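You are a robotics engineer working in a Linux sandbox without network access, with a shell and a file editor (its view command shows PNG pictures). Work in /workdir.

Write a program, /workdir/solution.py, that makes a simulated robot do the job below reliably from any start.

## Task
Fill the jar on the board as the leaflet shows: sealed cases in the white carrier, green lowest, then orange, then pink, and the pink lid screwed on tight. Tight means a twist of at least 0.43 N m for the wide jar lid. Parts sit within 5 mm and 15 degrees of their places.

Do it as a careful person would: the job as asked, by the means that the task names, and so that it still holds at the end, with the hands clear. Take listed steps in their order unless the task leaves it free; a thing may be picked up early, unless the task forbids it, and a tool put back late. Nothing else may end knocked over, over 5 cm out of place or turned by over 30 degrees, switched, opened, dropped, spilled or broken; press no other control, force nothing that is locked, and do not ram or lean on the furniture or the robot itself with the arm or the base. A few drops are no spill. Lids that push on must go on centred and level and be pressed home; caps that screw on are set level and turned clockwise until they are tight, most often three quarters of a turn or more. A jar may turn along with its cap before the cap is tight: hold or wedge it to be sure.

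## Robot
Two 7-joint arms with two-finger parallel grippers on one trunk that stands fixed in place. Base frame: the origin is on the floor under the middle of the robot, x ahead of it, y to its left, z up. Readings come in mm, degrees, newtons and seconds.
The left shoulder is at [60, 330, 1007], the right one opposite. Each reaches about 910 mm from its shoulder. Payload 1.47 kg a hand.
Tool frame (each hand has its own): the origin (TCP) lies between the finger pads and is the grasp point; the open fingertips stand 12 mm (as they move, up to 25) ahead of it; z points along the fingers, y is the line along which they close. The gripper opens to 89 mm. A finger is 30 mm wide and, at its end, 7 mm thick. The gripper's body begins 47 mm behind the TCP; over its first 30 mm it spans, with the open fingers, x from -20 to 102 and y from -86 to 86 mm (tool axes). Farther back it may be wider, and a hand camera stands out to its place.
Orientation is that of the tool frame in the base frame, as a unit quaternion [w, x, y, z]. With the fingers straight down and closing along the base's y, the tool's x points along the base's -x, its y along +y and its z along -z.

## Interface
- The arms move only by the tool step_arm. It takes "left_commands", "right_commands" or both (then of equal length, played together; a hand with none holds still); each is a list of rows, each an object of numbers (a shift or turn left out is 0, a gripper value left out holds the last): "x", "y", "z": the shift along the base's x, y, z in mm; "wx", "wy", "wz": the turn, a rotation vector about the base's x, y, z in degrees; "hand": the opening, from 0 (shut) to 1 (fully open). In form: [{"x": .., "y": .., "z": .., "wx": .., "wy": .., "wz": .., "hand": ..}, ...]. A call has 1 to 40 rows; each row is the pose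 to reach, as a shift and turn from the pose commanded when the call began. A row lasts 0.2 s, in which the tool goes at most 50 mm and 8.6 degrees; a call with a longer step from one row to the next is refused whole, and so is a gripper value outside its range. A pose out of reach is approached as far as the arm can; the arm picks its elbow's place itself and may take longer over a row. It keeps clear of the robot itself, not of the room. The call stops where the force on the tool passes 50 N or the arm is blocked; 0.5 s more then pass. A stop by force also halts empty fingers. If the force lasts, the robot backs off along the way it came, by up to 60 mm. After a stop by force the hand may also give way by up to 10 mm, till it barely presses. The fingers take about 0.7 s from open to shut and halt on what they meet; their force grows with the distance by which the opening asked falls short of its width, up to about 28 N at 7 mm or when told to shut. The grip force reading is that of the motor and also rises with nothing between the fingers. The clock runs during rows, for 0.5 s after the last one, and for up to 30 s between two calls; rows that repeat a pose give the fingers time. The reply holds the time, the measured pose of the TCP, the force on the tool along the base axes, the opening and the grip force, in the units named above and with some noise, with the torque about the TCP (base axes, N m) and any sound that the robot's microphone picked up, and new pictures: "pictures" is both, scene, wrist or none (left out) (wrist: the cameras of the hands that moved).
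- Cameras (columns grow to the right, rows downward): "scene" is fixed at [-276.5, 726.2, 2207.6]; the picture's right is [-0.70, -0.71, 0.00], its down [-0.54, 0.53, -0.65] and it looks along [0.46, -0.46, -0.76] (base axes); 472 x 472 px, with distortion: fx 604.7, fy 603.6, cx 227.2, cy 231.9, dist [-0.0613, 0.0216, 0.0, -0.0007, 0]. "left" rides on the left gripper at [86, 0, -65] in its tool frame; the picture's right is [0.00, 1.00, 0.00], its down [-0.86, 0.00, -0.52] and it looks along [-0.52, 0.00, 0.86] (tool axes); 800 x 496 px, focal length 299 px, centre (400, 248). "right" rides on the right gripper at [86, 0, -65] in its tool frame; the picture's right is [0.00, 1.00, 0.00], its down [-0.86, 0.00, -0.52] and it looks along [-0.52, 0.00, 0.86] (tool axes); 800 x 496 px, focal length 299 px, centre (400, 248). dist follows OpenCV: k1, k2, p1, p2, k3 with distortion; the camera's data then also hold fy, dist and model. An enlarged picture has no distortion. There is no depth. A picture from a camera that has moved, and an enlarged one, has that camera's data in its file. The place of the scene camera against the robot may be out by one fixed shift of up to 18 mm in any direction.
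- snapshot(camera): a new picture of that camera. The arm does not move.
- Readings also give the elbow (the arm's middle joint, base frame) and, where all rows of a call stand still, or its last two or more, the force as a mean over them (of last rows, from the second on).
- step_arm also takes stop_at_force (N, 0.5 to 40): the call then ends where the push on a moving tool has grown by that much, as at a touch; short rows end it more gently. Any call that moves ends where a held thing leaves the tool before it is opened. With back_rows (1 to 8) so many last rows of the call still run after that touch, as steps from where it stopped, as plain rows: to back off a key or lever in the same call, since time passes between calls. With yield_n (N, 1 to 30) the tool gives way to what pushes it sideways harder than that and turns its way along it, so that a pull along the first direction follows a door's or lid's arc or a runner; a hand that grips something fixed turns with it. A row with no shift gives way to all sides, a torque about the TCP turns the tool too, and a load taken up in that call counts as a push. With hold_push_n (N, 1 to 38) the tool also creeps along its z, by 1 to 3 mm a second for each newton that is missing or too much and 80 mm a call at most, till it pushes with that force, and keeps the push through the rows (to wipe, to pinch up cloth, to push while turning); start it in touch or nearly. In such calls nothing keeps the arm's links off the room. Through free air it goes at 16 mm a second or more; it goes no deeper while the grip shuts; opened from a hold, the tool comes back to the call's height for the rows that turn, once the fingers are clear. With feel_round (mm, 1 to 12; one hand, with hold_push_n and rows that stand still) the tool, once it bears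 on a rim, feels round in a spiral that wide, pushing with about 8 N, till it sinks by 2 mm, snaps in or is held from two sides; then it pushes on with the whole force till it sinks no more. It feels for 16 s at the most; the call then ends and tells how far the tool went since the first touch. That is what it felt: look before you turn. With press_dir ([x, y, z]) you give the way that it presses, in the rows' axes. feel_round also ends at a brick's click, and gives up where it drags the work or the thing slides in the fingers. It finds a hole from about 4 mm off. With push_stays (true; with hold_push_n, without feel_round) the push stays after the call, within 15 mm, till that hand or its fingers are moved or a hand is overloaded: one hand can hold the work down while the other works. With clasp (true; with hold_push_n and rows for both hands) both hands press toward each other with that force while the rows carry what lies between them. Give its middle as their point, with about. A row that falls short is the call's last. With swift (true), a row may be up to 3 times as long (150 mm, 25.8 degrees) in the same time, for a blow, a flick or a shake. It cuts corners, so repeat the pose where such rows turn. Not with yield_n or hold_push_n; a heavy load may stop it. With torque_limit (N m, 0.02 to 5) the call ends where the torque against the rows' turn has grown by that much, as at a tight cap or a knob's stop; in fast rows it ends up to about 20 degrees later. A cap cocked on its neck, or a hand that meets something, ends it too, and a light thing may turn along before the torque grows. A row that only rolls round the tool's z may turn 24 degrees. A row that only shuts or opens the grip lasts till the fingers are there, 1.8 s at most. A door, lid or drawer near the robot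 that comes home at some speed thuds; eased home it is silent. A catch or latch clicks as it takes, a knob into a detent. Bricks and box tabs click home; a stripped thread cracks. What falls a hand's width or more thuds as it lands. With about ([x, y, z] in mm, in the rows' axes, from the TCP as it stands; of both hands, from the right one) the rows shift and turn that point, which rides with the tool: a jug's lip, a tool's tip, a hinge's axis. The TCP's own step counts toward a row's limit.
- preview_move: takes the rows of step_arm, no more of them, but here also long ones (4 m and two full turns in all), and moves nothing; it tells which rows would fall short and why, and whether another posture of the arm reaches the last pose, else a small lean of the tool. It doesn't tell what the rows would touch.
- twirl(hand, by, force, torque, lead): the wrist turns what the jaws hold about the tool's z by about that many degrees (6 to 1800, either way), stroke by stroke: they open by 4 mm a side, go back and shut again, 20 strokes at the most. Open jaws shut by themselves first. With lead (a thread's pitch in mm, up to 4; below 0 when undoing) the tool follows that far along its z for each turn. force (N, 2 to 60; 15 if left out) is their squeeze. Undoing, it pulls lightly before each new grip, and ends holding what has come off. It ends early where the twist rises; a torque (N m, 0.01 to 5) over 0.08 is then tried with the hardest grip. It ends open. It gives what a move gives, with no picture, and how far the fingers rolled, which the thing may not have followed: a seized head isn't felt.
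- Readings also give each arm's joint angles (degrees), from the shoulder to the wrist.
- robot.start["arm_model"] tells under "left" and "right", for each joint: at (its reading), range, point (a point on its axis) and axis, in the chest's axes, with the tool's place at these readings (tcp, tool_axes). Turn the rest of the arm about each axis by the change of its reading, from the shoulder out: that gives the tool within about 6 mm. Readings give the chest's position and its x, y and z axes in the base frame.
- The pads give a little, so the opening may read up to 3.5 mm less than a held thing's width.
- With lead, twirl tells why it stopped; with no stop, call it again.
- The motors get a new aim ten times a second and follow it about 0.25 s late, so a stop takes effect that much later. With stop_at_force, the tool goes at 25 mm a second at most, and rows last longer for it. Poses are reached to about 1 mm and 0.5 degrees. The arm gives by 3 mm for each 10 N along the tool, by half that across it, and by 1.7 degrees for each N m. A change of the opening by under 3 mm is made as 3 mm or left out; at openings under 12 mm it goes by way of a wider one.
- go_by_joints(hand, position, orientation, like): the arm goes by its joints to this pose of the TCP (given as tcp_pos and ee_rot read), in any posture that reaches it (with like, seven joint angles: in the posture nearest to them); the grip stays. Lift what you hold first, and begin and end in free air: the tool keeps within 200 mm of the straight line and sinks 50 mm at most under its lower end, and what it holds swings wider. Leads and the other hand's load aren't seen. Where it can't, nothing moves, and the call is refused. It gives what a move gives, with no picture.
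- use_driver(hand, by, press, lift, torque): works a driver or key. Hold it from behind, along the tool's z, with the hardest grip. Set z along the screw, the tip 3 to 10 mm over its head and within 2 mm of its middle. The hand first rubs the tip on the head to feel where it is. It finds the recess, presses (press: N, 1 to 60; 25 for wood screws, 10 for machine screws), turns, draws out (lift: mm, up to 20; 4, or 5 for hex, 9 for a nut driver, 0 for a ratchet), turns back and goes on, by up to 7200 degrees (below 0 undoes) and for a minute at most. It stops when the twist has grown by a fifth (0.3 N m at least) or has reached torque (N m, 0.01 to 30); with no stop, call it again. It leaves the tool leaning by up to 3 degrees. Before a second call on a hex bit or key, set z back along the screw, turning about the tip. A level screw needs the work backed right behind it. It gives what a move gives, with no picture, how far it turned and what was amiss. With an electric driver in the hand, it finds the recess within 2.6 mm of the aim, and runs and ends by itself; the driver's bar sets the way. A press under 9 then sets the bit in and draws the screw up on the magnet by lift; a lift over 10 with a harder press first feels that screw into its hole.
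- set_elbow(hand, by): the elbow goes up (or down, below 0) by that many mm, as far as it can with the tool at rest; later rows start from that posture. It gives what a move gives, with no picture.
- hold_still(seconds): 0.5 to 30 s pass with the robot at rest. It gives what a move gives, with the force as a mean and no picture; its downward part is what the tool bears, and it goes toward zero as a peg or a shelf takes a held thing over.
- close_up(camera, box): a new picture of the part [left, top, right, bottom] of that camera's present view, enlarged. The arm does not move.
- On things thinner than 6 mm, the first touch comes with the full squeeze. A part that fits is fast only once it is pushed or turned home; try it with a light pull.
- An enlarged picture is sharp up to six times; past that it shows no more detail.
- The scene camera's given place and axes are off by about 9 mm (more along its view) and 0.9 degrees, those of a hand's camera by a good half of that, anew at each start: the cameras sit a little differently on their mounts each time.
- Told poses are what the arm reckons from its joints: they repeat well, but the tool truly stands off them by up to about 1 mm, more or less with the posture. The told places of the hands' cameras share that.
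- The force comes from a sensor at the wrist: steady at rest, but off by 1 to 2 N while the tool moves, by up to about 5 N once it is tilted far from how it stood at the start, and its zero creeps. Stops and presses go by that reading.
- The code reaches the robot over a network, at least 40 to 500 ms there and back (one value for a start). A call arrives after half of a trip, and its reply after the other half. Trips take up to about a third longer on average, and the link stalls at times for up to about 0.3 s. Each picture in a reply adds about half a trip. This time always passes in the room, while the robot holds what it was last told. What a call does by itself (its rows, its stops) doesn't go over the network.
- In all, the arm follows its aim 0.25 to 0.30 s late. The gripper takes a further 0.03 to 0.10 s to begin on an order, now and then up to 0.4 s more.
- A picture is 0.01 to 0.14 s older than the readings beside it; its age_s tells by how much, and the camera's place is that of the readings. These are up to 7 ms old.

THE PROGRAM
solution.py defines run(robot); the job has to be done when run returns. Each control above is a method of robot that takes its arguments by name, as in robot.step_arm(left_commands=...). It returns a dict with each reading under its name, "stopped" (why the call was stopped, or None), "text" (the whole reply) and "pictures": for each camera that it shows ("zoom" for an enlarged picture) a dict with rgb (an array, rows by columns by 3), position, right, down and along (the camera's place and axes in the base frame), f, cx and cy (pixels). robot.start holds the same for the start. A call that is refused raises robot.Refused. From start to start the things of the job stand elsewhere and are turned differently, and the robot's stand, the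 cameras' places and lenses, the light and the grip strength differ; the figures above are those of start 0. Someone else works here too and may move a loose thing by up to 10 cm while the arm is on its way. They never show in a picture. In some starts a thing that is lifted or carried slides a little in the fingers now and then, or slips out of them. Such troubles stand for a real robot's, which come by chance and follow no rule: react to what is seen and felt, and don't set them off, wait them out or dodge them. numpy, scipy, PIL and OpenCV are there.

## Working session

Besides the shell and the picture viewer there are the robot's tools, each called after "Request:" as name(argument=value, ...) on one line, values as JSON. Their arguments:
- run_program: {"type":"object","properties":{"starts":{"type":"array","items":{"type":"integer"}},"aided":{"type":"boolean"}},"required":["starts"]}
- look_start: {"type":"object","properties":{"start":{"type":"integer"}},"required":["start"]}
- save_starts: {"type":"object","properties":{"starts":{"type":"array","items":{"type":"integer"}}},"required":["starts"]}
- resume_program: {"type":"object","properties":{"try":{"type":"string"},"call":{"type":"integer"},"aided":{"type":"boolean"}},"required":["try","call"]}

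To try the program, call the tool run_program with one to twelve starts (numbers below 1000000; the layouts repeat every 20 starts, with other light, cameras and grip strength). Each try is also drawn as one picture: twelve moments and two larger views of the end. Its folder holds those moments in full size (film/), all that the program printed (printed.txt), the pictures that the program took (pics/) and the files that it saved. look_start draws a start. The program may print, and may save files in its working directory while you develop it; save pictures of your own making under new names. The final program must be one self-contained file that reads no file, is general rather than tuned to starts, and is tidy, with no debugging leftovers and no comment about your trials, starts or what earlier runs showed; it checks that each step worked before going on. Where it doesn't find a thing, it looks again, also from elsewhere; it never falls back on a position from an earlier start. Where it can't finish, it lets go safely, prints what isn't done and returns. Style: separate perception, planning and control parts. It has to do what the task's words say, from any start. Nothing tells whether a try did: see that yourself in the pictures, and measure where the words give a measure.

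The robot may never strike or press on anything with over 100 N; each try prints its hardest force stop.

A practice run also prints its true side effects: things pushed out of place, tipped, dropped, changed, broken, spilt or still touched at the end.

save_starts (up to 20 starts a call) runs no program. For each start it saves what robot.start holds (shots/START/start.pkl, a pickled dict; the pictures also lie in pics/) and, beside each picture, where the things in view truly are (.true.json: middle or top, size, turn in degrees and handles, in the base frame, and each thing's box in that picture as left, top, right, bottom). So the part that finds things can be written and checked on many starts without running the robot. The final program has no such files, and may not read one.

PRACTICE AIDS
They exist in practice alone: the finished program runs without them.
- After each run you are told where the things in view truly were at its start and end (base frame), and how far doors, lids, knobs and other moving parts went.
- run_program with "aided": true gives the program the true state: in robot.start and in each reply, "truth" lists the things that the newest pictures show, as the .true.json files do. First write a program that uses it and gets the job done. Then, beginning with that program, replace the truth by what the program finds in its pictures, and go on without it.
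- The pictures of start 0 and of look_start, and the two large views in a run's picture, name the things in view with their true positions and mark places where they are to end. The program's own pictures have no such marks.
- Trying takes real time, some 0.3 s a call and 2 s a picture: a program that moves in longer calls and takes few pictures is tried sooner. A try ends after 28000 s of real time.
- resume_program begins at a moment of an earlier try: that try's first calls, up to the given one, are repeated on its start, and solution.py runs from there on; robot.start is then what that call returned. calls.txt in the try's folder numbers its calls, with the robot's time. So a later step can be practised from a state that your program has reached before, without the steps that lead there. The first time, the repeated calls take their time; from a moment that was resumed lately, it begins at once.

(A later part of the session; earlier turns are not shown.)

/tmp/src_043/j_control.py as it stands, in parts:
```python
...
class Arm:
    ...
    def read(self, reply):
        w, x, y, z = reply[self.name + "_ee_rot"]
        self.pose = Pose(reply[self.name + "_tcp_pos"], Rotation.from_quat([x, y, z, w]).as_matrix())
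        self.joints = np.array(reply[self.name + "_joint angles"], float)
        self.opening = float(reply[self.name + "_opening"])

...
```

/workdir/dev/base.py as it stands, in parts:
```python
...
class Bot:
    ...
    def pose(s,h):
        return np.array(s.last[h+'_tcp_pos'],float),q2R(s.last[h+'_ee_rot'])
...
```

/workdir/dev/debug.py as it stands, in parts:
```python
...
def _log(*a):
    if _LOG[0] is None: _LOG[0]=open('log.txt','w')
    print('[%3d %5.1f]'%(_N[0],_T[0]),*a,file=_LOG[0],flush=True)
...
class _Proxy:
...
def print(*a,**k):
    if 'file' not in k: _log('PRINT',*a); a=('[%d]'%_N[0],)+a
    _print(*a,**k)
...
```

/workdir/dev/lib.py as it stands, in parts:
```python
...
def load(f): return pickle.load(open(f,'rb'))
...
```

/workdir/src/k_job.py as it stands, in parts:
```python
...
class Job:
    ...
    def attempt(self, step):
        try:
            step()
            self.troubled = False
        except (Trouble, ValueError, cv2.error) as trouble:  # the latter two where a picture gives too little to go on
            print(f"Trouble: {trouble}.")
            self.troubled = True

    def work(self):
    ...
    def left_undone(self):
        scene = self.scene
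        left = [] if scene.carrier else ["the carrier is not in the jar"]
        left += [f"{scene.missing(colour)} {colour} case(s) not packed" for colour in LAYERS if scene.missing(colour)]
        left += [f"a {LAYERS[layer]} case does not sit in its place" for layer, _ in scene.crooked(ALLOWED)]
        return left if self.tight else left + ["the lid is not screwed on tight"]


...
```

Request:
resume_program(try="040_start712", call=228, aided=true)

```text
start 712: the program ran to its end; ended at 678 s after 298 calls; force stops 0; side effects: wide jar lid is still touched; picture: runs/045_start712/film.png
truly, at the start (base frame, mm): case carrier middle [355.0, 10.0, 805.0], turned -60.0 degrees; sealed case middle [544.0, 156.0, 770.0], turned -139.0 degrees; sealed case middle [354.0, 121.0, 770.0], turned -118.0 degrees; sealed case middle [449.0, -278.0, 767.0], turned -106.0 degrees; sealed case middle [458.0, 181.0, 770.0], turned -156.0 degrees; sealed case middle [427.0, 270.0, 770.0], turned 140.0 degrees; sealed case middle [282.0, -129.0, 766.0], turned 147.0 degrees; sealed case middle [314.0, 255.0, 770.0], turned 53.0 degrees; sealed case middle [419.0, 123.0, 770.0], turned 79.0 degrees; sealed case middle [558.0, 220.0, 770.0], turned -25.0 degrees; wide jar lid middle [485.0, -175.0, 782.0], turned -90.0 degrees; wide jar middle [487.0, 10.0, 810.0], turned -90.0 degrees; jar lid middle [655.0, -48.0, 859.0], turned -160.0 degrees; jar leaflet middle [670.0, -325.0, 883.0], turned -90.0 degrees; jar board middle [427.0, 10.0, 759.0], turned -90.0 degrees; case lid middle [603.0, 342.0, 769.0], turned to -0.0 degrees (shut 0.0, open 170.0)
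truly, at the end (base frame, mm): case carrier middle [489.0, 10.0, 826.0], turned 59.0 degrees; sealed case middle [504.0, 35.0, 796.0], turned 151.0 degrees; sealed case middle [462.0, 10.0, 794.0], turned -86.0 degrees; sealed case middle [501.0, 33.0, 813.0], turned 151.0 degrees; sealed case middle [462.0, 8.0, 812.0], turned -95.0 degrees; sealed case middle [503.0, 30.0, 831.0], turned 150.0 degrees; sealed case middle [501.0, -15.0, 828.0], turned 23.0 degrees; sealed case middle [464.0, 4.0, 830.0], turned -90.0 degrees; wide jar lid middle [489.0, 9.0, 887.0], turned -60.0 degrees; wide jar middle [489.0, 12.0, 826.0], turned -90.0 degrees; jar board middle [427.0, 10.0, 759.0], turned -90.0 degrees; jar lid middle [655.0, -48.0, 859.0], turned -160.0 degrees; knobbed jar middle [655.0, -48.0, 800.0], turned -160.0 degrees; case lid middle [744.0, -13.0, 784.0], turned to -0.0 degrees (shut 0.0, open 170.0); earplug middle [743.0, -6.0, 775.0], turned -177.0 degrees; earplug middle [744.0, -20.0, 775.0], turned 3.0 degrees
truly, parts that move: case lid turns from 0 (shut) to 170 (open) degrees: -0 at the start, -0 to -0 on the way, -0 at the end
 874.   4.] mean [-1.8 -2.  -2.8] sd [1.9 1.2 5.4]
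now [0.9 1.2] z 900.7 F [0.2, 0.1, -0.5] jar [3. 5.] [3. 4.] lid [  0.   1. -60. 874.   4.] mean [-1.  -2.2 -2. ] sd [1.9 1.5 5.6]
slow [0.9 1.2] z 901.3 F [0.3, 0.4, -2.1] jar [5. 5.] [6. 5.] lid [  3.   2. -60. 874.   4.] mean [-1.2 -2.8 -2. ] sd [2.3 1.1 5.6]
drop [0.9 1.2] z 902.1 F [0.2, 0.1, -2.1] jar [5. 4.] [5. 4.] lid [  2.   1. -61. 874.   4.] mean [-1.8 -2.2 -2.8] sd [1.9 1.3 5.4]
now [-2.  -0.3] z 904.6 F [0.0, 0.3, -2.2] jar [1. 4.] [0. 1.] lid [  0.  -4. -62. 875.   5.] mean [-2.5 -4.8 -3. ] sd [2.3 1.6 5.2]
slow [-2.  -0.3] z 902.4 F [0.2, 0.2, -1.8] jar [-2.  3.] [-2.  1.] lid [ -2.  -4. -62. 875.   5.] mean [-0.8 -4.  -1.8] sd [1.9 1.6 5.4]
drop [-2.  -0.3] z 902.4 F [-0.1, 0.2, -1.7] jar [-4.  3.] [-4.  2.] lid [ -4.  -4. -62. 875.   5.] mean [-0.5 -3.8 -1.8] sd [2.1 1.5 5.1]
now [ 1.7 -1.1] z 902.3 F [0.1, 0.2, -2.2] jar [0. 3.] [0. 2.] lid [  0.  -4. -62. 875.   5.] mean [-0.5 -3.8 -1.8] sd [2.1 1.5 5.1]
drop [ 1.7 -1.1] z 902.7 F [0.2, 0.0, -2.0] jar [1. 3.] [1. 2.] lid [  1.  -4. -62. 875.   5.] mean [-0.5 -4.  -1.8] sd [2.1 1.9 5.1]
slow [ 1.7 -1.1] z 902.5 F [0.0, 0.0, -0.5] jar [2. 3.] [3. 1.] lid [  3.  -4. -62. 875.   5.] mean [ 0.  -4.5 -1.8] sd [2.3 1.1 5.1]
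now [-0.3  1. ] z 902.7 F [0.5, 0.0, -1.9] jar [0. 5.] [0. 2.] lid [  0.  -3. -61. 875.   5.] mean [ 0.2 -4.8 -1.5] sd [2.5 1.5 5. ]
drop [-0.3  1. ] z 902.5 F [-0.1, 0.1, -0.9] jar [0. 5.] [0. 2.] lid [  0.  -3. -61. 875.   5.] mean [-0.2 -4.5 -1.5] sd [2.3 1.7 5. ]
slow [-0.3  1. ] z 902.6 F [0.5, 0.2, -1.7] jar [0. 5.] [0. 2.] lid [  0.  -3. -61. 875.   5.] mean [-0.5 -4.5 -1.5] sd [2.1 1.1 4.5]
drop [-0.7 -1.3] z 902.2 F [0.1, 0.0, -1.2] jar [-2.  3.] [-1.  2.] lid [ -1.  -4. -61. 875.   5.] mean [-0.2 -4.5 -1.8] sd [1.6 1.1 4.9]
now [-0.7 -1.3] z 902.3 F [0.3, 0.0, -2.1] jar [-2.  3.] [-2.  1.] lid [ -2.  -5. -61. 875.   5.] mean [-0.5 -3.8 -1.8] sd [2.1 0.8 4.9]
slow [-0.7 -1.3] z 901.6 F [0.4, 0.4, -1.4] jar [-3.  1.] [-2.  2.] lid [  1.  -1. -62. 874.   4.] mean [ 0.8 -2.  -1.8] sd [2.3 0.7 5.5]
now [1.9 0.7] z 906.2 F [0.3, 0.2, -1.9] jar [-1.  4.] [1. 2.] lid [  1.  -3. -61. 875.   5.] mean [ 2.8 -4.5 -0.8] sd [1.6 1.1 4.9]
drop [1.9 0.7] z 902.4 F [0.2, 0.0, -0.5] jar [2. 5.] [2. 3.] lid [  2.  -3. -61. 875.   5.] mean [ 0.5 -4.5 -1.8] sd [2.2 1.7 4.9]
slow [1.9 0.7] z 902.7 F [0.0, 0.1, -0.6] jar [3. 5.] [2. 3.] lid [  2.  -3. -60. 875.   5.] mean [ 0.2 -5.  -1.5] sd [2.6 1.2 4.8]
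calls 0 robot s 0.0 real s 942
```

```bash
cd /workdir; head -8 runs/045_start712/printed.txt | cut -c1-200; ls runs | tail -3
```

```text
drop [1. 0.] z 902.2 F [0.1, 0.2, -0.6] jar [-1.  0.] [0. 0.] lid [  0.   0. -60. 871.   0.] mean [ 2.6  2.  -0.4] sd [0.5 1.2 1.6]
now [1. 0.] z 907.7 F [0.2, 0.3, -2.2] jar [1. 0.] [1. 1.] lid [ -2.  -2. -60. 874.   4.] mean [-0.5  0.  -1.5] sd [2.1 1.6 5.6]
slow [1. 0.] z 900.6 F [0.0, 0.2, -1.6] jar [3. 3.] [3. 2.] lid [  0.   0. -60. 874.   4.] mean [-0.5 -1.5 -2.2] sd [2.1 1.1 5.4]
slow [-0.7  0.7] z 900.8 F [0.4, 0.2, -2.0] jar [3. 4.] [3. 3.] lid [  0.   0. -60. 874.   4.] mean [-0.8 -2.  -2.2] sd [2.5 1.2 5.8]
drop [-0.7  0.7] z 902.1 F [0.4, -0.2, -2.4] jar [2. 4.] [3. 3.] lid [  0.   0. -60. 874.   4.] mean [-0.5 -2.8 -2.5] sd [2.3 1.1 5.6]
now [-0.7  0.7] z 900.8 F [0.6, 0.1, -2.0] jar [2. 4.] [2. 3.] lid [ -1.   0. -60. 874.   4.] mean [-0.2 -2.8 -2. ] sd [2.3 1.1 5.6]
slow [ 0.2 -2. ] z 900.9 F [0.2, 0.4, -1.9] jar [2. 1.] [2. 1.] lid [ -1.  -2. -60. 874.   4.] mean [-1.8 -2.  -2. ] sd [2.5 1.2 5.6]
now [ 0.2 -2. ] z 900.5 F [0.1, 0.4, -2.0] jar [3. 1.] [2. 1.] lid [  0.  -1. -60. 874.   4.] mean [-1.5 -1.5 -2. ] sd [2.1 1.8 5.6]
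043_start727
043_start728
045_start712
```

```bash
cd /workdir && ls && cat build.sh && diff -r /tmp/src_043 src
```

```text
build.sh
dev
exp
pics
runs
shots
solution.py
src
start0
#!/bin/bash
# usage: build.sh [final | extra.py]
cd /workdir
python3 - "$@" <<'P'
import sys,glob
s='\n\n\n'.join(open(f).read().strip('\n') for f in sorted(glob.glob('src/*.py')))+'\n'
if sys.argv[1:]!=['final']:
    s+=open('dev/debug.py').read()
    for f in sys.argv[1:]: s+='\n'+open(f).read()
open('solution.py','w').write(s); compile(s,'solution.py','exec'); print(len(s.splitlines()),'lines')
P
diff -r /tmp/src_043/g_scene.py src/g_scene.py
6a7
> HINT = 0.12  # the support from which a fit is worth a closer look
40c41
<         self.margin = 35.0   # how far off the board things are looked for
---
>         self.margins = dict.fromkeys(PARTS, 35.0)  # how far off the board things are looked for
124c125
<         z, eye = self.board.p[2], view.camera.p
---
>         z, eye, margin = self.board.p[2], view.camera.p, self.margins[kind]
134c135
<             return (self.off_board(point) < self.margin and np.linalg.norm((point - eye)[:2]) < within
---
>             return (self.off_board(point) < margin and np.linalg.norm((point - eye)[:2]) < within
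139c140
<             xs, ys = (np.arange(low - self.margin, high + self.margin, 3.0) + origin
---
>             xs, ys = (np.arange(low - margin, high + margin, 3.0) + origin
146c147
<     def update(self, view, within=np.inf, kinds=PARTS, expected=None):
---
>     def update(self, view, within=np.inf, kinds=PARTS, expected=None, least=SURE):
154c155
<                     for fit in sorted(fits, key=lambda fit: -fit.support) if fit.support > SURE]
---
>                     for fit in sorted(fits, key=lambda fit: -fit.support) if fit.support > least]
diff -r /tmp/src_043/k_job.py src/k_job.py
142a143
>         scene, views = self.scene, []
144,147c145,149
<             if not self.scene.lying(kind):
<                 self.scene.update(self.look_out(*lookout))
<                 self.scene.margin = 150.0
<         if not self.scene.lying(kind):
---
>             if not scene.lying(kind):
>                 views.append(self.look_out(*lookout))
>                 scene.update(views[-1])
>                 scene.margins[kind] = 450.0 if kind in LAYERS else 150.0  # a case may roll far
>         if not scene.lying(kind):
149,150c151,154
<             if kind in LAYERS and self.tried["search"] == 1:  # it may be hidden in the jar
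<                 self.scene.stray = np.zeros(3)
---
>             if kind in LAYERS:
>                 for view in views:
>                     scene.update(view, kinds=[kind], least=HINT)
>         if not scene.lying(kind):
152c156
<         return sorted(self.scene.lying(kind), key=lambda thing: np.linalg.norm(thing.pose.p - self.arm.pose.p))
---
>         return sorted(scene.lying(kind), key=lambda thing: np.linalg.norm(thing.pose.p - self.arm.pose.p))
533c537,538
<             self.look_for_stray(scene.carrier)
---
>             if not self.look_for_stray(scene.carrier) and self.tried["search"] == 2 and not self.tried["lift_carrier"]:
>                 scene.stray = np.zeros(3)  # the jar may hide it
```

```bash
cd /workdir && cat dev/debug.py && ls exp && sed -n 80,100p runs/043_start722/calls.txt | cut -c1-200 && cat src/k_job.py
```

```text
# ---------------- development layer (not part of the final program) ----------------
import pickle as _pk, time as _time, os as _os, traceback as _tb
np.set_printoptions(suppress=True, precision=1, linewidth=200)
_CAP=[520]; _LOG=[None]; _N=[0]; _T=[0.0]; _TR=[None]
def _log(*a):
    if _LOG[0] is None: _LOG[0]=open('log.txt','w')
    print('[%3d %5.1f]'%(_N[0],_T[0]),*a,file=_LOG[0],flush=True)
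def _ps(p): return '%s yaw %.1f tilt %.1f'%(p.p,p.yaw,p.tilt)
def _strip(r):
    r=dict(r)
    if r.get('pictures'): r['pictures']={k:{a:(b if a!='rgb' else cv2.imencode('.png',b)[1]) for a,b in p.items()} for k,p in r['pictures'].items()}
    return r
class _Proxy:
    def __init__(s,robot,start):
        s._r=robot; s.start=start; s.Refused=robot.Refused; s._f=open('replies.pkl','wb'); _pk.dump(('start',{},_strip(start)),s._f)
    def __getattr__(s,name):
        fn=getattr(s._r,name)
        def call(**kw):
            _N[0]+=1
            if _N[0]>_CAP[0]: raise RuntimeError('call cap')
            try: r=fn(**kw)
            except s.Refused as e:
                _log('REFUSED',name,e); _pk.dump((name,kw,str(e)),s._f); s._f.flush(); raise
            if r.get('truth'): _TR[0]=r['truth']
            _T[0]=r.get('time_s',_T[0]) or _T[0]
            _pk.dump((name,kw,_strip(r)),s._f); s._f.flush()
            return r
        return call
_cmd=Arm.command
def _command(self,control,goal,**kw):
    box={}; rob=self.robot
    class R:
        def __getattr__(s,name):
            if name!=control or box: return getattr(rob,name)
            def f(**k): box['r']=getattr(rob,control)(**k); return box['r']
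            return f
    self.robot=R()
    try: return _cmd(self,control,goal,**kw)
    finally:
        self.robot=rob
        if 'r' in box:
            r=box['r']; n=self.name; t=r['text']
            extra=[l for l in t[t.index('chest axes'):].split('\n')[1:] if not l.startswith(('head pan','stopped in'))] if 'chest axes' in t else []
            e=goal.step_to(self.pose) if goal else np.zeros(6)
            _log(n[0],control[:4],'touch' if 'stop_at_force' in kw else '',self.pose.p,'err',e,'open',self.opening,'F',r[n+'_ft_force'],'T',r[n+'_ft_torque'],'j7 %.0f'%self.joints[6],(r['stopped'] or '')[:70],' '.join(extra).strip() if control!='twirl' else t[t.index('fingers rolled'):].replace('\n','; '))
Arm.command=_command
_view=Arm.view
def _v(self,picture):
    before=self.pose; v=_view(self,picture); _log('   view',self.name[0],'f %.0f'%v.f,'pose drift',before.step_to(self.pose)); return v
Arm.view=_v
_fit=Model.fit; _depth=[0]
def _f(self,views,pose,freedom,*a):
    fit=_fit(self,views,pose,freedom,*a)
    if not _depth[0]: _log('   fit',[k for k,m in MODELS.items() if m.bodies is self.bodies],'sup %.2f'%fit.support,_ps(fit.pose),'moved',pose.step_to(fit.pose))
    return fit
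Model.fit=_f
_spot=Scene.spot
def _s(self,view,kind,within):
    _depth[0]+=1
    try: fits=_spot(self,view,kind,within)
    finally: _depth[0]-=1
    for f in fits:
        if f.support>0: _log('   spot',kind,'sup %.2f'%f.support,_ps(f.pose),'rested',self.rested(Thing(kind,f.pose),view.camera.p).p,'seal %.2f'%sealed(view,kind,f.pose) if kind in LAYERS else '')
    return fits
Scene.spot=_s
_rb=Scene.read_bays
def _rbw(self,view,carrier,*a):
    _depth[0]+=1; _SE.clear()
    try: _rb(self,view,carrier,*a)
    finally: _depth[0]-=1
    _log('   BAYS',len(self.packed),' | '.join(_SE))
_SE=[]; _fs=find_seated
def find_seated(view,colour,seat):
    f=_fs(view,colour,seat); d=seat.inverse()*f.pose
    _SE.append('%s%d: %.0f° %.1f %.1f z%.1f t%.0f s%.2f l%.2f'%(colour[0],round(seat.yaw/120)%3,d.yaw,*d.p,d.tilt,f.support,sealed(view,colour,f.pose))); return f
_cv=carve
def carve(views,colour,*a):
    free,odd=_cv(views,colour,*a); _log('   carve',colour,len(views),'free',free.sum()*8,'odd',odd.sum()*8); return free,odd
Scene.read_bays=_rbw
_gj=Job.look_into_jar
def _gjw(self):
    _gj(self); s=self.scene
    if s.carrier and not s.lid: _log('   CARRIER',_ps(s.carrier_seat(s.carrier.pose).inverse()*s.carrier.pose),'worst %.1f best %.1f %s'%(s.worst_miss(s.carrier.pose),s.worst_miss(s.best_stand(s.carrier.pose)),'off'*int(s.off_centre())) if s.full() else '')
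Job.look_into_jar=_gjw
def _wrapfit(name):
    fn=globals()[name]
    def g(*a,**k):
        _depth[0]+=1
        try: fit=fn(*a,**k)
        finally: _depth[0]-=1
        _log('  ',name,'sup %.2f'%fit.support,_ps(fit.pose if name!='measure_mount' else NOMINAL_MOUNT.inverse()*fit.pose)); return fit
    globals()[name]=g
for _n in('fit_jar','find_board','measure_mount','find_lid_on_jar','find_carrier_in_jar','find_held','find_stray'): _wrapfit(_n)
def _wrapplan(name):
    fn=getattr(Planner,name)
    def g(self,*a):
        t=_time.time(); m=fn(self,*a)
        _log('   plan',name,'%.1fs'%(_time.time()-t),m and (m.arm,m.thing.kind,_ps(m.thing.pose),'grip',BAY_GRIPS.index(m.grip) if m.grip in BAY_GRIPS else 'w %.0f slant %.0f tip %s'%(m.thing.part.width,slant(m.thing.pose*m.grip),m.grip.backed(-fingertip(m.thing.part.width)).p),'bay',m.bay,'goal',_ps(m.goal)))
        return m
    setattr(Planner,name,g)
for _n in('case_move','knob_move','unpacking','lifting'): _wrapplan(_n)
def _wrapstroke(name):
    fn=getattr(Planner,name)
    def g(self,*a):
        m=fn(self,*a); _log('   plan',name,m and (m.arm,m.start.p,'to',m.end.p)); return m
    setattr(Planner,name,g)
for _n in('straightening','dragging'): _wrapstroke(_n)
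_print=print
def print(*a,**k):
    if 'file' not in k: _log('PRINT',*a); a=('[%d]'%_N[0],)+a
    _print(*a,**k)
def _dumpable(o):
    if isinstance(o,Pose): return ('Pose',o.p,o.R)
    if isinstance(o,Fit): return ('Fit',o.support,_dumpable(o.pose))
    if isinstance(o,Thing): return ('Thing',o.kind,_dumpable(o.pose))
    if isinstance(o,list): return [_dumpable(x) for x in o]
    if isinstance(o,dict): return {k:_dumpable(x) for k,x in o.items()}
    return o
def _undump(o):
    if isinstance(o,tuple) and len(o)==3 and isinstance(o[0],str) and o[0]=='Pose': return Pose(o[1],o[2])
    if isinstance(o,tuple) and len(o)==3 and isinstance(o[0],str) and o[0]=='Thing': return Thing(o[1],_undump(o[2]))
    if isinstance(o,tuple) and len(o)==3 and isinstance(o[0],str) and o[0]=='Fit': return Fit(_undump(o[2]),o[1])
    if isinstance(o,list): return [_undump(x) for x in o]
    if isinstance(o,dict): return {k:_undump(x) for k,x in o.items()}
    return o
def _checkpoint(job):
    if job.scene.board is None: return
    st=dict(scene=_dumpable(vars(job.scene)),arm=job.arm.name,flags={k:getattr(job,k) for k in('surveyed','tight','troubled')},start=_strip(job.arm.robot.start),
            arms={n:_dumpable({k:(v if k!='finger_pictures' else [0,0,0]) for k,v in vars(a).items() if k!='robot'}) for n,a in job.arms.items()})
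    _os.makedirs('ck',exist_ok=True); _pk.dump(st,open('ck/%d.pkl'%_N[0],'wb'))
def _unstrip(r):
    r=dict(r)
    if r.get('pictures'): r['pictures']={k:{a:(b if a!='rgb' else cv2.imdecode(b,-1)) for a,b in p.items()} for k,p in r['pictures'].items()}
    return r
def _restore(robot,path):
    st=_pk.load(open(path,'rb')); px=_Proxy(robot,_unstrip(st['start'])); job=Job(px)
    vars(job.scene).update(_undump(st['scene'])); vars(job).update(st['flags'])
    job.scene.packed={k:getattr(v,'pose',v) for k,v in job.scene.packed.items()}
    for n,a in st['arms'].items(): vars(job.arms[n]).update(_undump(a))
    job.arm=job.arms[st['arm']]; _N[0]=int(_os.path.basename(path)[:-4])
    return job
_rs=Scene.read_stray
def _rsw(self,views,carrier):
    t=_rs(self,views,carrier)
    T=_TR[0] or []; T=T.get('things',[]) if isinstance(T,dict) else T
    if t: _log('   STRAY',t.kind,t.pose.p,'axis',t.pose.R[:,2].round(2).tolist(),'truth',[(x['centre'],x['yaw'],x['tilt']) for x in T if x['name']=='sealed case' and np.linalg.norm(x['centre']-t.pose.p)<14])
    return t
Scene.read_stray=_rsw
def _wrapstep(name):
    fn=getattr(Job,name)
    def g(self,*a,**k):
        _checkpoint(self); _log('=====',name,*[x for x in a if isinstance(x,(int,str))])
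        try: return fn(self,*a,**k)
        except (ValueError,cv2.error): _log(_tb.format_exc()); raise
    g.__name__=name; setattr(Job,name,g)
for _n in list(TRIES)+['leave']: _wrapstep(_n)
_run=run
def run(robot):
    t0=_time.time()
    try:
        if 'RESUME' in globals(): RESUME(robot)
        else: _run(_Proxy(robot,robot.start))
    except Exception:
        _log(_tb.format_exc()); _print(_tb.format_exc()[-200:])
    _print('calls',_N[0],'robot s',_T[0],'real s %.0f'%(_time.time()-t0))
drop.py
drop1.py
drop2.py
drop3.py
drop4.py
lid.py
lid1.py
lid2.py
lid3.py
lid4.py
odrop.py
odrop2.py
probe.py
res.py
res714.py
settle.py
stress.py
stuck.py
tw1.py
tw2.py
tw3.py
tw4.py
80 145.3 s close_up
81 146.2 s step_arm
82 147.6 s step_arm
83 148.6 s step_arm
84 150.4 s step_arm
85 154.3 s go_by_joints
86 154.4 s close_up
87 155.8 s step_arm
88 158.8 s step_arm
89 159.8 s step_arm
90 161.4 s step_arm
91 161.5 s close_up
92 165.4 s go_by_joints
93 168.0 s go_by_joints
94 168.1 s snapshot
95 173.8 s go_by_joints
96 176.3 s go_by_joints
97 177.5 s step_arm
98 177.6 s snapshot
99 183.3 s go_by_joints
100 183.3 s snapshot
# =====================================================================================
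# The job
# =====================================================================================

# Places for the left hand, mirrored for the right: to look for the board, and to wait.
FIRST_LOOKOUTS = [(330, 170, 1100), (450, 170, 1130), (400, 280, 1080)]
PARKING = (280, 390, 1280)
# Places over the board to look from: arm, x and y in the board's frame, turn of the hand against the arm.
LOOKOUTS = [("left", (-50, 130), 25), ("right", (-50, -130), 25), ("right", (-90, -250), 90),
            ("left", (-90, 250), 90), ("left", (-20, 60), 160), ("right", (-60, -60), 160)]
# How often each step may be taken, and how many searches may be in vain, till one more case is packed.
TRIES = {"survey": 3, "recover": 14, "place_carrier": 8, "pack_case": 12, "lift_carrier": 3, "take_off_stray": 6,
         "set_right": 7, "centre_carrier": 2, "close_jar": 5}
VAIN_SEARCHES = 3


class Job:
    def __init__(self, robot):
        start = robot.start
        chest = Pose(start["chest position"], np.transpose(start["chest axes"]))
        self.chains = {name: Chain(start["arm_model"][name], chest) for name in SIDES}
        self.arms = {name: Arm(robot, name) for name in SIDES}
        self.arm = self.arms["right"]  # the one at work; the other is parked
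        self.scene = Scene()
        self.planner = Planner(self.scene, self.chains)
        self.tried = collections.Counter()
        self.surveyed = self.tight = self.troubled = False

    # ---- Getting about ---------------------------------------------------------------

    def travel(self, arm, goal):
        points = hand_wires(round(arm.opening))
        if arm.held:
            points = np.r_[points, arm.grip.local(arm.held.part.wires)]
        route = goal and self.planner.route(arm.name, arm.joints, goal, points)
        if goal and not route:
            arm.glide(arm.aim.at_height(self.scene.board.p[2] + HIGH_UP))
            route = self.planner.route(arm.name, arm.joints, goal, points)
        if not route:
            raise Trouble(f"the {arm.name} arm has no free way")
        for pose, joints in route:
            try:
                arm.swing(pose, joints)
            except Refused:
                for waypoint in self.chains[arm.name].between(arm.joints, joints, 6) + [pose]:
                    arm.glide(waypoint)

    def downward(self, arm, place, swivel, pitch=0.0):
        """The tool pointing down at a place, swivelled outward from the line of its arm."""
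        yaw = bearing(place - self.chains[arm.name].shoulder) + SIDES[arm.name] * swivel
        return Pose(place, turn([0, 0, yaw]) @ DOWN @ turn([0, pitch, 0]))

    def park(self, arm):
        goal = self.downward(arm, np.multiply(PARKING, [1, SIDES[arm.name], 1]), 60)
        if not arm.aim.near(goal, 10, 10):
            self.travel(arm, goal)

    def send(self, name, goal, opening):
        """Put an arm to work at or near a pose in free air, with the other one parked."""
        for arm in self.arms.values():
            if arm.name != name:
                self.park(arm)
        self.arm = self.arms[name]
        if goal is None or not self.arm.aim.near(goal, 30, 25):
            self.travel(self.arm, goal)
        self.arm.set_opening(opening)

    def hover_for(self, move):
        """Send the arm of a move over its thing; returns that pose."""
        if move is None:
            raise Trouble("no way was found to reach the jar")
        hover = self.planner.hover(move.arm, move.thing.part, move.grip, move.thing.pose)
        with self.planner.trying(move.arm, move.thing.pose * move.grip):
            self.send(move.arm, hover, move.thing.part.opening)
        return hover

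    def hover_over(self, thing):
        """Send an arm to where its camera sees a thing from near by."""
        self.scene.forget(thing)  # till it is seen again
        for name in self.arm_order():
            for pose in self.planner.viewpoints(name, thing.pose.p):
                return self.send(name, pose, thing.part.opening)
        raise Trouble(f"the {thing.name} is out of reach")

    def arm_order(self):
        return sorted(SIDES, key=lambda name: name != self.arm.name)

    def hold_of(self, thing):
        """The best move that takes the carrier or the lid by its knob where it stands, or None."""
        return next(self.planner.holds(thing, self.arm_order()), None)

    def rise(self):
        """Go up to the height of travel."""
        arm = self.arm
        ways = self.planner.ways_up(arm.name, arm.aim, overhang(arm.held.part, arm.grip) if arm.held else 0.0)
        if ways:
            arm.glide(*next((way for way in ways if arm.can_glide(*way)), ways[0]))

    def sink_toward(self, tool):
        """Go from a hover till the fingers are just before a pose, if the arm can go on to it from there."""
        with self.planner.trying(self.arm.name, tool):
            if not self.arm.can_glide(tool.backed(STAND_OFF), tool):
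                raise Trouble(f"the {self.arm.name} arm can't reach down as planned")
            self.arm.glide(tool.backed(STAND_OFF))

    # ---- Looking ---------------------------------------------------------------------

    def find_board(self):
        for place in FIRST_LOOKOUTS:
            for arm in sorted(self.arms.values(), key=lambda arm: abs(arm.pose.p[1])):
                goal = self.downward(arm, np.multiply(place, [1, SIDES[arm.name], 1]), 30)
                arm.swing(goal, self.chains[arm.name].solve(goal))
                arm.set_opening(FULL_OPENING)
            fit = find_board([arm.look() for arm in self.arms.values()])
            if fit.support > FAINT:
                return fit.pose
        raise Trouble("the board with the jar was not found")

    def look_out(self, name, place, swivel):
        goal = self.downward(self.arms[name], self.scene.board.apply([*place, 250]), swivel, 12)
< truncated lines 331-483 >
... 10, 5):
            self.arm.glide(hover)
        self.home_in(move)
        self.close_in(move)
        self.arm.seize(move.thing, move.grip)
        self.arm.glide(self.arm.aim.backed(STAND_OFF), hover)
        return move

    def bring(self, goal):
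        """Carry the held thing till it hovers over a pose."""
        hover = self.planner.hover(self.arm.name, self.arm.held.part, self.arm.grip, goal)
        self.travel(self.arm, hover)
        return hover

    def bring_to_jar(self, goal):
        """Carry the held carrier or lid to just over the jar's mouth; returns the goal as seen from there."""
        arm, seat = self.arm, self.scene.board.inverse() * goal
        self.bring(goal)
        view = arm.look_at(self.scene.board.apply(90 * UP), 100)
        if not self.gauge_grip(view) and arm.held.part is CARRIER:  # the lid is checked once it lies on the jar
            raise Trouble("the carrier has shifted in the fingers")
        self.gauge_jar(view.behind(self.scene.solids(arm.held)))
        arm.glide(self.planner.over_mouth(arm.name, arm.held.part, arm.grip, self.scene.board * seat))
        return self.scene.board * seat

    def let_go(self):
        """Open the fingers; returns the thing that they held."""
        thing = self.arm.release(self.arm.held.part.opening)
        if thing.part is CARRIER:
            self.scene.carrier_yaw = thing.pose.yaw
        return thing

    def lay_down(self, rest):
        """Leave the held thing on the board, where it will rest in this pose."""
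        arm = self.arm
        hover = self.bring(rest)
        self.sink_toward(rest * arm.grip)
        self.gauge_grip(arm.look_at(arm.held.middle, arm.held.part.radius + 15))
        tool = rest * arm.grip
        if arm.feel(tool.shifted(8 * UP), 4) < 2.5:
            arm.feel(tool.shifted(-1.5 * UP), 4)
        self.scene.loose.insert(0, self.let_go())
        arm.glide(arm.aim.backed(STAND_OFF), hover)

    def get_clear(self):
        """End with an empty hand, clear of everything."""
        arm = self.arm
        self.rise()
        if arm.held:
            rest = next(self.planner.rests(arm.name, arm.held, arm.grip, [np.eye(3)], 12), None)
            if rest is None:
                raise Trouble(f"there is no room to put the {arm.held.name} down")
            self.lay_down(rest)

    # ---- The carrier -----------------------------------------------------------------

    def place_carrier(self):
        seats = [self.scene.board * seat for seat in CARRIER_SEATS]
        move = self.take("carrier", lambda things: self.planner.knob_move(things[0], seats, self.arm_order()))
        self.stand_carrier(self.bring_to_jar(move.goal))

    def stand_carrier(self, seat):
        """Lower the held carrier onto the jar's floor and leave it there."""
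        if self.arm.feel((seat * self.arm.grip).shifted(-1.5 * UP), 4) > 6:
            raise Trouble("the carrier did not go down into the jar")
        self.leave_carrier()

    def put_carrier_back(self, seat):
        """Lower the held carrier again; if the jar came along with it, feel the jar back in between its chocks."""
        arm, tool = self.arm, seat * self.arm.grip
        arm.feel(tool.shifted(-1.5 * UP), 4)
        for _ in range(4):
            if arm.pose.p[2] > tool.p[2] + 2.5:
                arm.settle()
        self.leave_carrier()

    def leave_carrier(self):
        self.scene.carrier = self.let_go()
        self.rise()
        self.look_into_jar()

    def seize_carrier(self, move):
        """Take hold of the carrier in the jar; returns what the empty hand weighed."""
        self.hover_for(move)
        self.gauge_carrier([self.arm.look_at(move.thing.middle, 66)], move.thing)
        self.sink_toward(move.thing.pose * move.grip)
        tare = self.arm.weigh()
        self.close_in(move)
        self.arm.seize(move.thing, move.grip)
        self.scene.carrier = None
        return tare

    def centre_carrier(self):
        self.seize_carrier(self.hold_of(self.scene.carrier))
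        arm, seat = self.arm, self.scene.best_stand(self.arm.held.pose)
        arm.glide(arm.aim.shifted(4 * UP), (seat * arm.grip).shifted(4 * UP))
        self.stand_carrier(seat)

    def lift_carrier(self):
        """Stand the carrier on the board, where the fingers can get at all that is on it."""
        scene = self.scene
        focus = scene.stray if scene.stray is not None else scene.packed[scene.to_set_right()[0]].p
        move = self.planner.lifting(focus, self.arm_order())
        heaviest = self.seize_carrier(move) + CARRIER_WEIGHT + CASE_WEIGHT * len(scene.packed) + 0.75 * JAR_WEIGHT
        arm, seat = self.arm, scene.carrier_seat(move.thing.pose)
        aside = (1.5 + 0.8 * self.tried["lift_carrier"]) * unit(focus * [-1, -1, 0])  # lest a case catch under the neck
        arm.glide(arm.aim.shifted(4 * UP), seat * Pose(aside + 5 * UP) * arm.grip)
        if arm.feel(arm.aim.shifted(JAR_HEIGHT * UP), 6) > 5 or scene.stray is not None and arm.weigh() > heaviest:
            self.put_carrier_back(seat)
            raise Trouble("the carrier does not come out of the jar")
        self.rise()
        self.lay_down(move.goal)

    # ---- The cases -------------------------------------------------------------------

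    def pack_case(self):
        """Put one case into a bay, or else lay it so that it can go in next."""
        scene, planner = self.scene, self.planner
        layer = scene.open_layer()
        colour = LAYERS[layer]
        move = self.take(colour, lambda cases: planner.case_move(cases, layer, self.arm_order()))
        if move.bay is None:
            self.lay_down(move.goal)
            return
        arm, hover = self.arm, self.bring(move.goal)
        view = arm.look_at(scene.carrier.pose.apply(55 * UP), 66)
        if not (self.gauge_grip(view) and planner.suits_bay(arm.grip)):
            raise Trouble(f"the {colour} case has shifted in the fingers")
        self.gauge_carrier([view.behind(scene.solids(arm.held))], scene.carrier)
        seat = scene.seat(layer, move.bay)
        mouth = planner.over_mouth(arm.name, CASE, arm.grip, seat)
        arm.glide(mouth)
        if arm.feel(planner.in_bay(arm.grip, seat), 4) > 5:
            raise Trouble(f"the {colour} case did not go down its bay")
        arm.release(CASE_WIDTH + 4.5)
        arm.glide(mouth, hover)
        self.inspect(scene.carrier, (layer, move.bay))
        if (layer, move.bay) not in scene.packed:
            raise Trouble(f"the {colour} case is not seen in its bay")
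        if scene.full():
            self.look_into_jar()

    def visit_carrier(self):
        """Inspect the carrier, which stands on the board; returns it."""
        carrier = self.search("carrier")[0]
        self.hover_for(self.hold_of(carrier))
        self.inspect(carrier)
        return carrier

    def unpack(self, move, carrier):
        """Take a case off the carrier and lay it on the board."""
        case, on_carrier = move.thing, carrier.pose.inverse() * move.thing.pose
        self.hover_for(move)
        arm = self.arm
        self.gauge_carrier([arm.look_at(carrier.middle, 75)], carrier)
        case.pose = carrier.pose * on_carrier
        hover, above, entry, tool = self.planner.way_in(move)
        with self.planner.trying(arm.name, tool):
            arm.glide(hover, above, entry)
            if arm.feel(tool, 3) > 2.5:
                arm.glide(entry)
                raise Trouble(f"the fingers met something on their way to the {case.name} on the carrier")
            arm.seize(case, move.grip)
            if arm.feel(entry, 6) > 2.5:
                arm.feel(tool, 3)
                arm.release(case.part.opening)
                arm.glide(entry)
                raise Trouble(f"the {case.name} is stuck on the carrier")
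        arm.glide(above, hover)
        self.lay_down(move.goal)
        self.scene.forget(case)
        self.scene.update(arm.look(), within=200, kinds=[case.kind])

    def push(self, stroke):
        """Push a case along with the fingertips on its top."""
        arm = self.arms[stroke.arm]
        with self.planner.trying(arm.name, stroke.start):
            self.send(arm.name, stroke.hover, stroke.opening)
            arm.glide(stroke.hover, stroke.start.backed(14))
            if arm.feel(stroke.start.backed(-6), 3) > 12:
                raise Trouble("the fingertips met something on their way to a case on the carrier")
        arm.rub(stroke.end.at_height(arm.aim.p[2]), 4)
        arm.glide(stroke.end.backed(STAND_OFF), stroke.hover)
        arm.set_opening(CASE.opening)

    def take_off_stray(self):
        """Draw a stray case off the carrier if it lies between two bays, or else pick it off."""
        carrier, arms = self.visit_carrier(), self.arm_order()
        stray = self.look_for_stray(carrier)
        if stray is None:
            return
        between = abs(wrap(bearing(self.scene.stray), 120)) > 35 and np.linalg.norm(self.scene.stray[:2]) < 50
        stroke = self.planner.dragging(stray, carrier, arms)
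        rather_draw = stroke and between and self.tried["take_off_stray"] % 3 != 0
        move = None if rather_draw else self.planner.unpacking(stray, carrier, arms)
        if move:
            self.unpack(move, carrier)
        elif stroke:
            self.push(stroke)
            self.scene.update(self.arm.look(), within=200, kinds=[stray.kind])
        else:
            raise Trouble(f"no way was found to take the stray {stray.name}")

    def set_right(self):
        """Push a crooked case to its seat or, where that does not serve, take it out of its bay."""
        scene, carrier = self.scene, self.visit_carrier()
        for place in scene.to_set_right()[:1]:
            stroke = self.planner.straightening(carrier, place, self.arm_order())
            if stroke and self.tried["set_right"] < TRIES["set_right"] - 1:
                self.push(stroke)
            else:
                case = Thing(LAYERS[place[0]], carrier.pose * scene.packed.pop(place))
                move = self.planner.unpacking(case, carrier, self.arm_order())
                if move:
                    self.unpack(move, carrier)
                else:
                    scene.packed[place] = carrier.pose.inverse() * case.pose
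            self.visit_carrier()

    # ---- The lid ---------------------------------------------------------------------

    def place_lid(self):
        """Set the lid on the jar's neck; returns the grip, in which the open fingers stay."""
        seats = [self.scene.board * Pose.level(LID_LOOSE * UP, yaw) for yaw in range(0, 360, 30)]
        move = self.take("lid", lambda things: self.planner.knob_move(things[0], seats, self.arm_order()))
        seat = self.bring_to_jar(move.goal)
        if abs(self.arm.feel((seat * self.arm.grip).shifted(-8 * UP), 5) - 8) > 4:
            raise Trouble("the lid did not go onto the jar's neck")
        self.scene.lid = self.let_go()
        return self.arm.grip

    def reach_for_lid(self):
        """Bring the open fingers to the knob of the lid on the jar; returns the grip."""
        move = self.hold_of(self.scene.lid)
        self.hover_for(move)
        self.sink_toward(move.thing.pose * move.grip)
        self.close_in(move)
        return move.grip

    def close_jar(self):
        """Screw the lid on; if it sits askew or does not run down its thread, take it off again."""
        grip = self.reach_for_lid() if self.scene.lid else self.place_lid()
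        arm, before = self.arm, self.gauge_lid()
        if before.near(Pose(LID_LOOSE * UP), 6.5, 3):
            twist = arm.screw(540, 1.3 * LID_TIGHT, LID_PITCH)
            arm.set_opening(LID.opening)
            after = self.gauge_lid()
            if after.tilt < 1.5 and after.p[2] < max(before.p[2] - 1.5, LID_HOME + 1.5):
                self.tight = twist > 1.05 * LID_TIGHT
                self.rise()
                return
        arm.screw(-400, 1.0, LID_PITCH)
        if arm.opening < LID.width + 3:
            arm.seize(self.scene.lid, grip)
            self.scene.lid = None
        raise Trouble("the lid did not sit right on the jar")

    # ---- The whole -------------------------------------------------------------------

    def recover(self):
        scene = self.scene
        self.get_clear()
        self.look_into_jar()
        if scene.carrier and scene.unaccounted():
            if not self.look_for_stray(scene.carrier) and self.tried["search"] == 2 and not self.tried["lift_carrier"]:
                scene.stray = np.zeros(3)  # the jar may hide it

    def agenda(self):
        """The steps that the state of the work calls for. Only the last of them can't be done without."""
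        scene = self.scene
        if not self.surveyed:
            return [self.survey]
        if self.troubled:
            return [self.recover]
        if scene.lid:
            return [] if self.tight else [self.close_jar]
        amiss = [self.take_off_stray] if scene.stray is not None else []
        amiss += [self.set_right] if scene.to_set_right() else []
        if not scene.carrier:
            return amiss + [self.place_carrier]
        steps = [self.lift_carrier] if any(map(self.may_try, amiss)) else []
        if not scene.full():
            return steps + [self.pack_case]
        return steps + ([self.centre_carrier] if scene.off_centre() else []) + [self.close_jar]

    def may_try(self, step):
        return self.tried[step.__name__] < TRIES[step.__name__] and self.tried["search"] < VAIN_SEARCHES

    def attempt(self, step):
        try:
            step()
            self.troubled = False
        except (Trouble, ValueError, cv2.error) as trouble:  # the latter two where a picture gives too little to go on
            print(f"Trouble: {trouble}.")
            self.troubled = True

    def work(self):
        most_packed = 0
        while step := next(filter(self.may_try, self.agenda()), None):
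            self.tried[step.__name__] += 1
            self.attempt(step)
            if len(self.scene.packed) > most_packed:
                most_packed = len(self.scene.packed)
                self.tried.clear()

    def leave(self):
        if self.scene.board:
            self.get_clear()
            self.park(self.arm)

    def left_undone(self):
        scene = self.scene
        left = [] if scene.carrier else ["the carrier is not in the jar"]
        left += [f"{scene.missing(colour)} {colour} case(s) not packed" for colour in LAYERS if scene.missing(colour)]
        left += [f"a {LAYERS[layer]} case does not sit in its place" for layer, _ in scene.crooked(ALLOWED)]
        return left if self.tight else left + ["the lid is not screwed on tight"]


def run(robot):
    job = Job(robot)
    job.work()
    job.attempt(job.leave)
    left = job.left_undone()
    print(f"Not done: {'; '.join(left)}." if left else "Done: the jar is filled and its lid is tight.")
```

```bash
cd /workdir && cat runs/043_start722/printed.txt && cat exp/res714.py && sed -n 128,235p src/k_job.py
```

```text
Trouble: the green case slipped out of the fingers.
Trouble: no green case was found.
Trouble: no green case was found.
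Trouble: no green case was found.
Not done: 1 green case(s) not packed; 3 orange case(s) not packed; 3 pink case(s) not packed; the lid is not screwed on tight.
def RESUME(robot):
    job=_restore(robot,'/workdir/runs/040_start714/ck/433.pkl'); job.tight=False; job.troubled=True
    job.work(); job.attempt(job.leave); print(job.left_undone())
        self.scene.board = self.find_board()
        wide, close = [], []
        for lookout in LOOKOUTS[:2]:
            wide.append(self.look_out(*lookout))
            close.append(self.arm.look_at(self.scene.board.apply(45 * UP), 95))
        fit = fit_jar(close, fit_jar(wide, self.scene.board, (5, 5, 5, 0, 0, 1)).pose)
        if fit.support < FAINT:
            raise Trouble("the jar was not seen clearly")
        self.scene.board = fit.pose
        for view in wide:
            self.scene.update(view)
        self.surveyed = True

    def search(self, kind):
        """The loose things of a kind; where none is known, they are looked for from place after place."""
        scene, views = self.scene, []
        for lookout in LOOKOUTS:
            if not scene.lying(kind):
                views.append(self.look_out(*lookout))
                scene.update(views[-1])
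                scene.margins[kind] = 450.0 if kind in LAYERS else 150.0  # a case may roll far
        if not scene.lying(kind):
            self.tried["search"] += 1
            if kind in LAYERS:
                for view in views:
                    scene.update(view, kinds=[kind], least=HINT)
        if not scene.lying(kind):
            raise Trouble(f"no {Thing(kind, None).name} was found")
        return sorted(scene.lying(kind), key=lambda thing: np.linalg.norm(thing.pose.p - self.arm.pose.p))

    def gauge_grip(self, view):
        """See anew how the thing sits in the fingers, if it shows clearly; returns whether it did."""
        arm = self.arm
        fit = find_held(view.within(arm.pose), self.scene.model(arm.held.kind), arm.grip.inverse())
        if fit.support > SURE:
            arm.grip, arm.held.pose = fit.pose.inverse(), arm.pose * fit.pose
        return fit.support > SURE

    def gauge_jar(self, view):
        """See anew where the jar stands, if enough of it shows; returns whether it did."""
        fit = fit_jar([view], self.scene.board, (3, 3, 1, 0, 0, 1))
        if fit.support > FAINT:
            self.scene.board = fit.pose
        return fit.support > FAINT

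    def gauge_carrier(self, views, carrier, play=2.5):
        model = self.scene.model("carrier")
        fit = model.fit(views, carrier.pose, (play, play, 0.7, 0, 0, 4), WIDE_REACHES if play > 3 else FAIR_REACHES)
        if fit.support < LIKELY:
            self.scene.forget(carrier)
            raise Trouble("the carrier is not seen where it was")
        carrier.pose = fit.pose

    def gauge_lid(self):
        """See how the lid sits on the jar; returns its pose in the board's frame."""
        board = self.scene.board
        fit = find_lid_on_jar(self.arm.look_at(board.apply(JAR_HEIGHT * UP), 80).within(board))
        if fit.support < LIKELY:
            raise Trouble("the lid is not seen on the jar")
        self.scene.lid = Thing("lid", board * fit.pose)
        return fit.pose

    def inspect(self, carrier, filled=None):
        """See, from over it, how the carrier stands and how its topmost cases lie."""
        view = self.arm.look_at(carrier.middle, 66)
        self.gauge_carrier([view], carrier, 2.5 if self.scene.carrier else 6.0)
        self.scene.read_bays(view, carrier, filled)

    def look_for_stray(self, carrier):
        """Look at the carrier from all round; returns the case that lies amiss on it, or None."""
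        views = []
        for pose in self.planner.viewpoints(self.arm.name, carrier.pose.p):
            self.travel(self.arm, pose)
            views.append(self.arm.look_at(carrier.middle, 75))
        if len(views) < 2:
            raise Trouble("the carrier can't be seen from all round")
        self.gauge_carrier(views, carrier)
        return self.scene.read_stray(views, carrier)

    def look_into_jar(self):
        scene = self.scene
        self.hover_for(self.hold_of(Thing("carrier", scene.board * CARRIER_SEATS[0])))
        view = self.arm.look_at(scene.board.apply(60 * UP), 85)
        scene.read_jar(view)
        if scene.carrier and not scene.lid:
            self.gauge_jar(view.behind(scene.solids(scene.carrier)))
        elif not scene.lid and not self.gauge_jar(view):
            self.surveyed = False
            raise Trouble("the jar is not seen where it was")

    # ---- Taking and leaving ----------------------------------------------------------

    def approach(self, kind, plan):
        """Hover over a thing of this kind that was just seen to be there; returns the move planned for it."""
        things, confirmed = self.search(kind), False
        for _ in range(4):
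            move = plan(things)
            thing = move.thing if move else things[0]
            if move:
                hover = self.hover_for(move)
                if confirmed:
                    return move, hover
            elif confirmed:
                self.scene.forget(thing)
                raise Trouble(f"no way was found to take the {thing.name}")
            else:
                self.hover_over(thing)
            self.scene.update(self.arm.look(), within=260, expected=thing)
```

```bash
cd /workdir && cat > exp/res722.py <<'E'
def RESUME(robot):
    st=_pk.load(open('/workdir/shots/722/start.pkl','rb'))
    px=_Proxy(robot,st); job=Job(px); _N[0]=91
    for a in job.arms.values():
        a.read(robot.start); a.aim=a.pose
    _log('state',{n:(a.pose.p,a.opening) for n,a in job.arms.items()})
    pc=Job.pack_case
    def stop(self):
        if len(self.scene.packed)>=3: raise RuntimeError('enough')
        return pc(self)
    stop.__name__='pack_case'; Job.pack_case=stop
    job.troubled=True
    job.work(); job.attempt(job.leave); print(job.left_undone())
E
sed -n 1,75p src/j_arm.py 2>/dev/null || ls src; ./build.sh exp/res722.py; cat runs/043_start722/calls.txt | sed -n 60,93p
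```

```text
a_geometry.py
b_parts.py
c_core.py
d_calib.py
e_models.py
f_find.py
g_scene.py
h_reach.py
i_plan.py
j_control.py
k_job.py
2528 lines
60 117.0 s preview_move
61 118.4 s step_arm
62 118.5 s close_up
63 119.5 s step_arm
64 120.9 s step_arm
65 121.9 s step_arm
66 123.8 s step_arm
67 129.6 s go_by_joints
68 129.7 s close_up
69 131.2 s step_arm
70 134.4 s step_arm
71 135.4 s step_arm
72 137.0 s step_arm
73 137.1 s close_up
74 140.2 s go_by_joints
75 141.2 s step_arm
76 141.2 s snapshot
77 142.8 s close_up
78 143.6 s preview_move
79 145.2 s step_arm
80 145.3 s close_up
81 146.2 s step_arm
82 147.6 s step_arm
83 148.6 s step_arm
84 150.4 s step_arm
85 154.3 s go_by_joints
86 154.4 s close_up
87 155.8 s step_arm
88 158.8 s step_arm
89 159.8 s step_arm
90 161.4 s step_arm
91 161.5 s close_up
92 165.4 s go_by_joints
93 168.0 s go_by_joints
```

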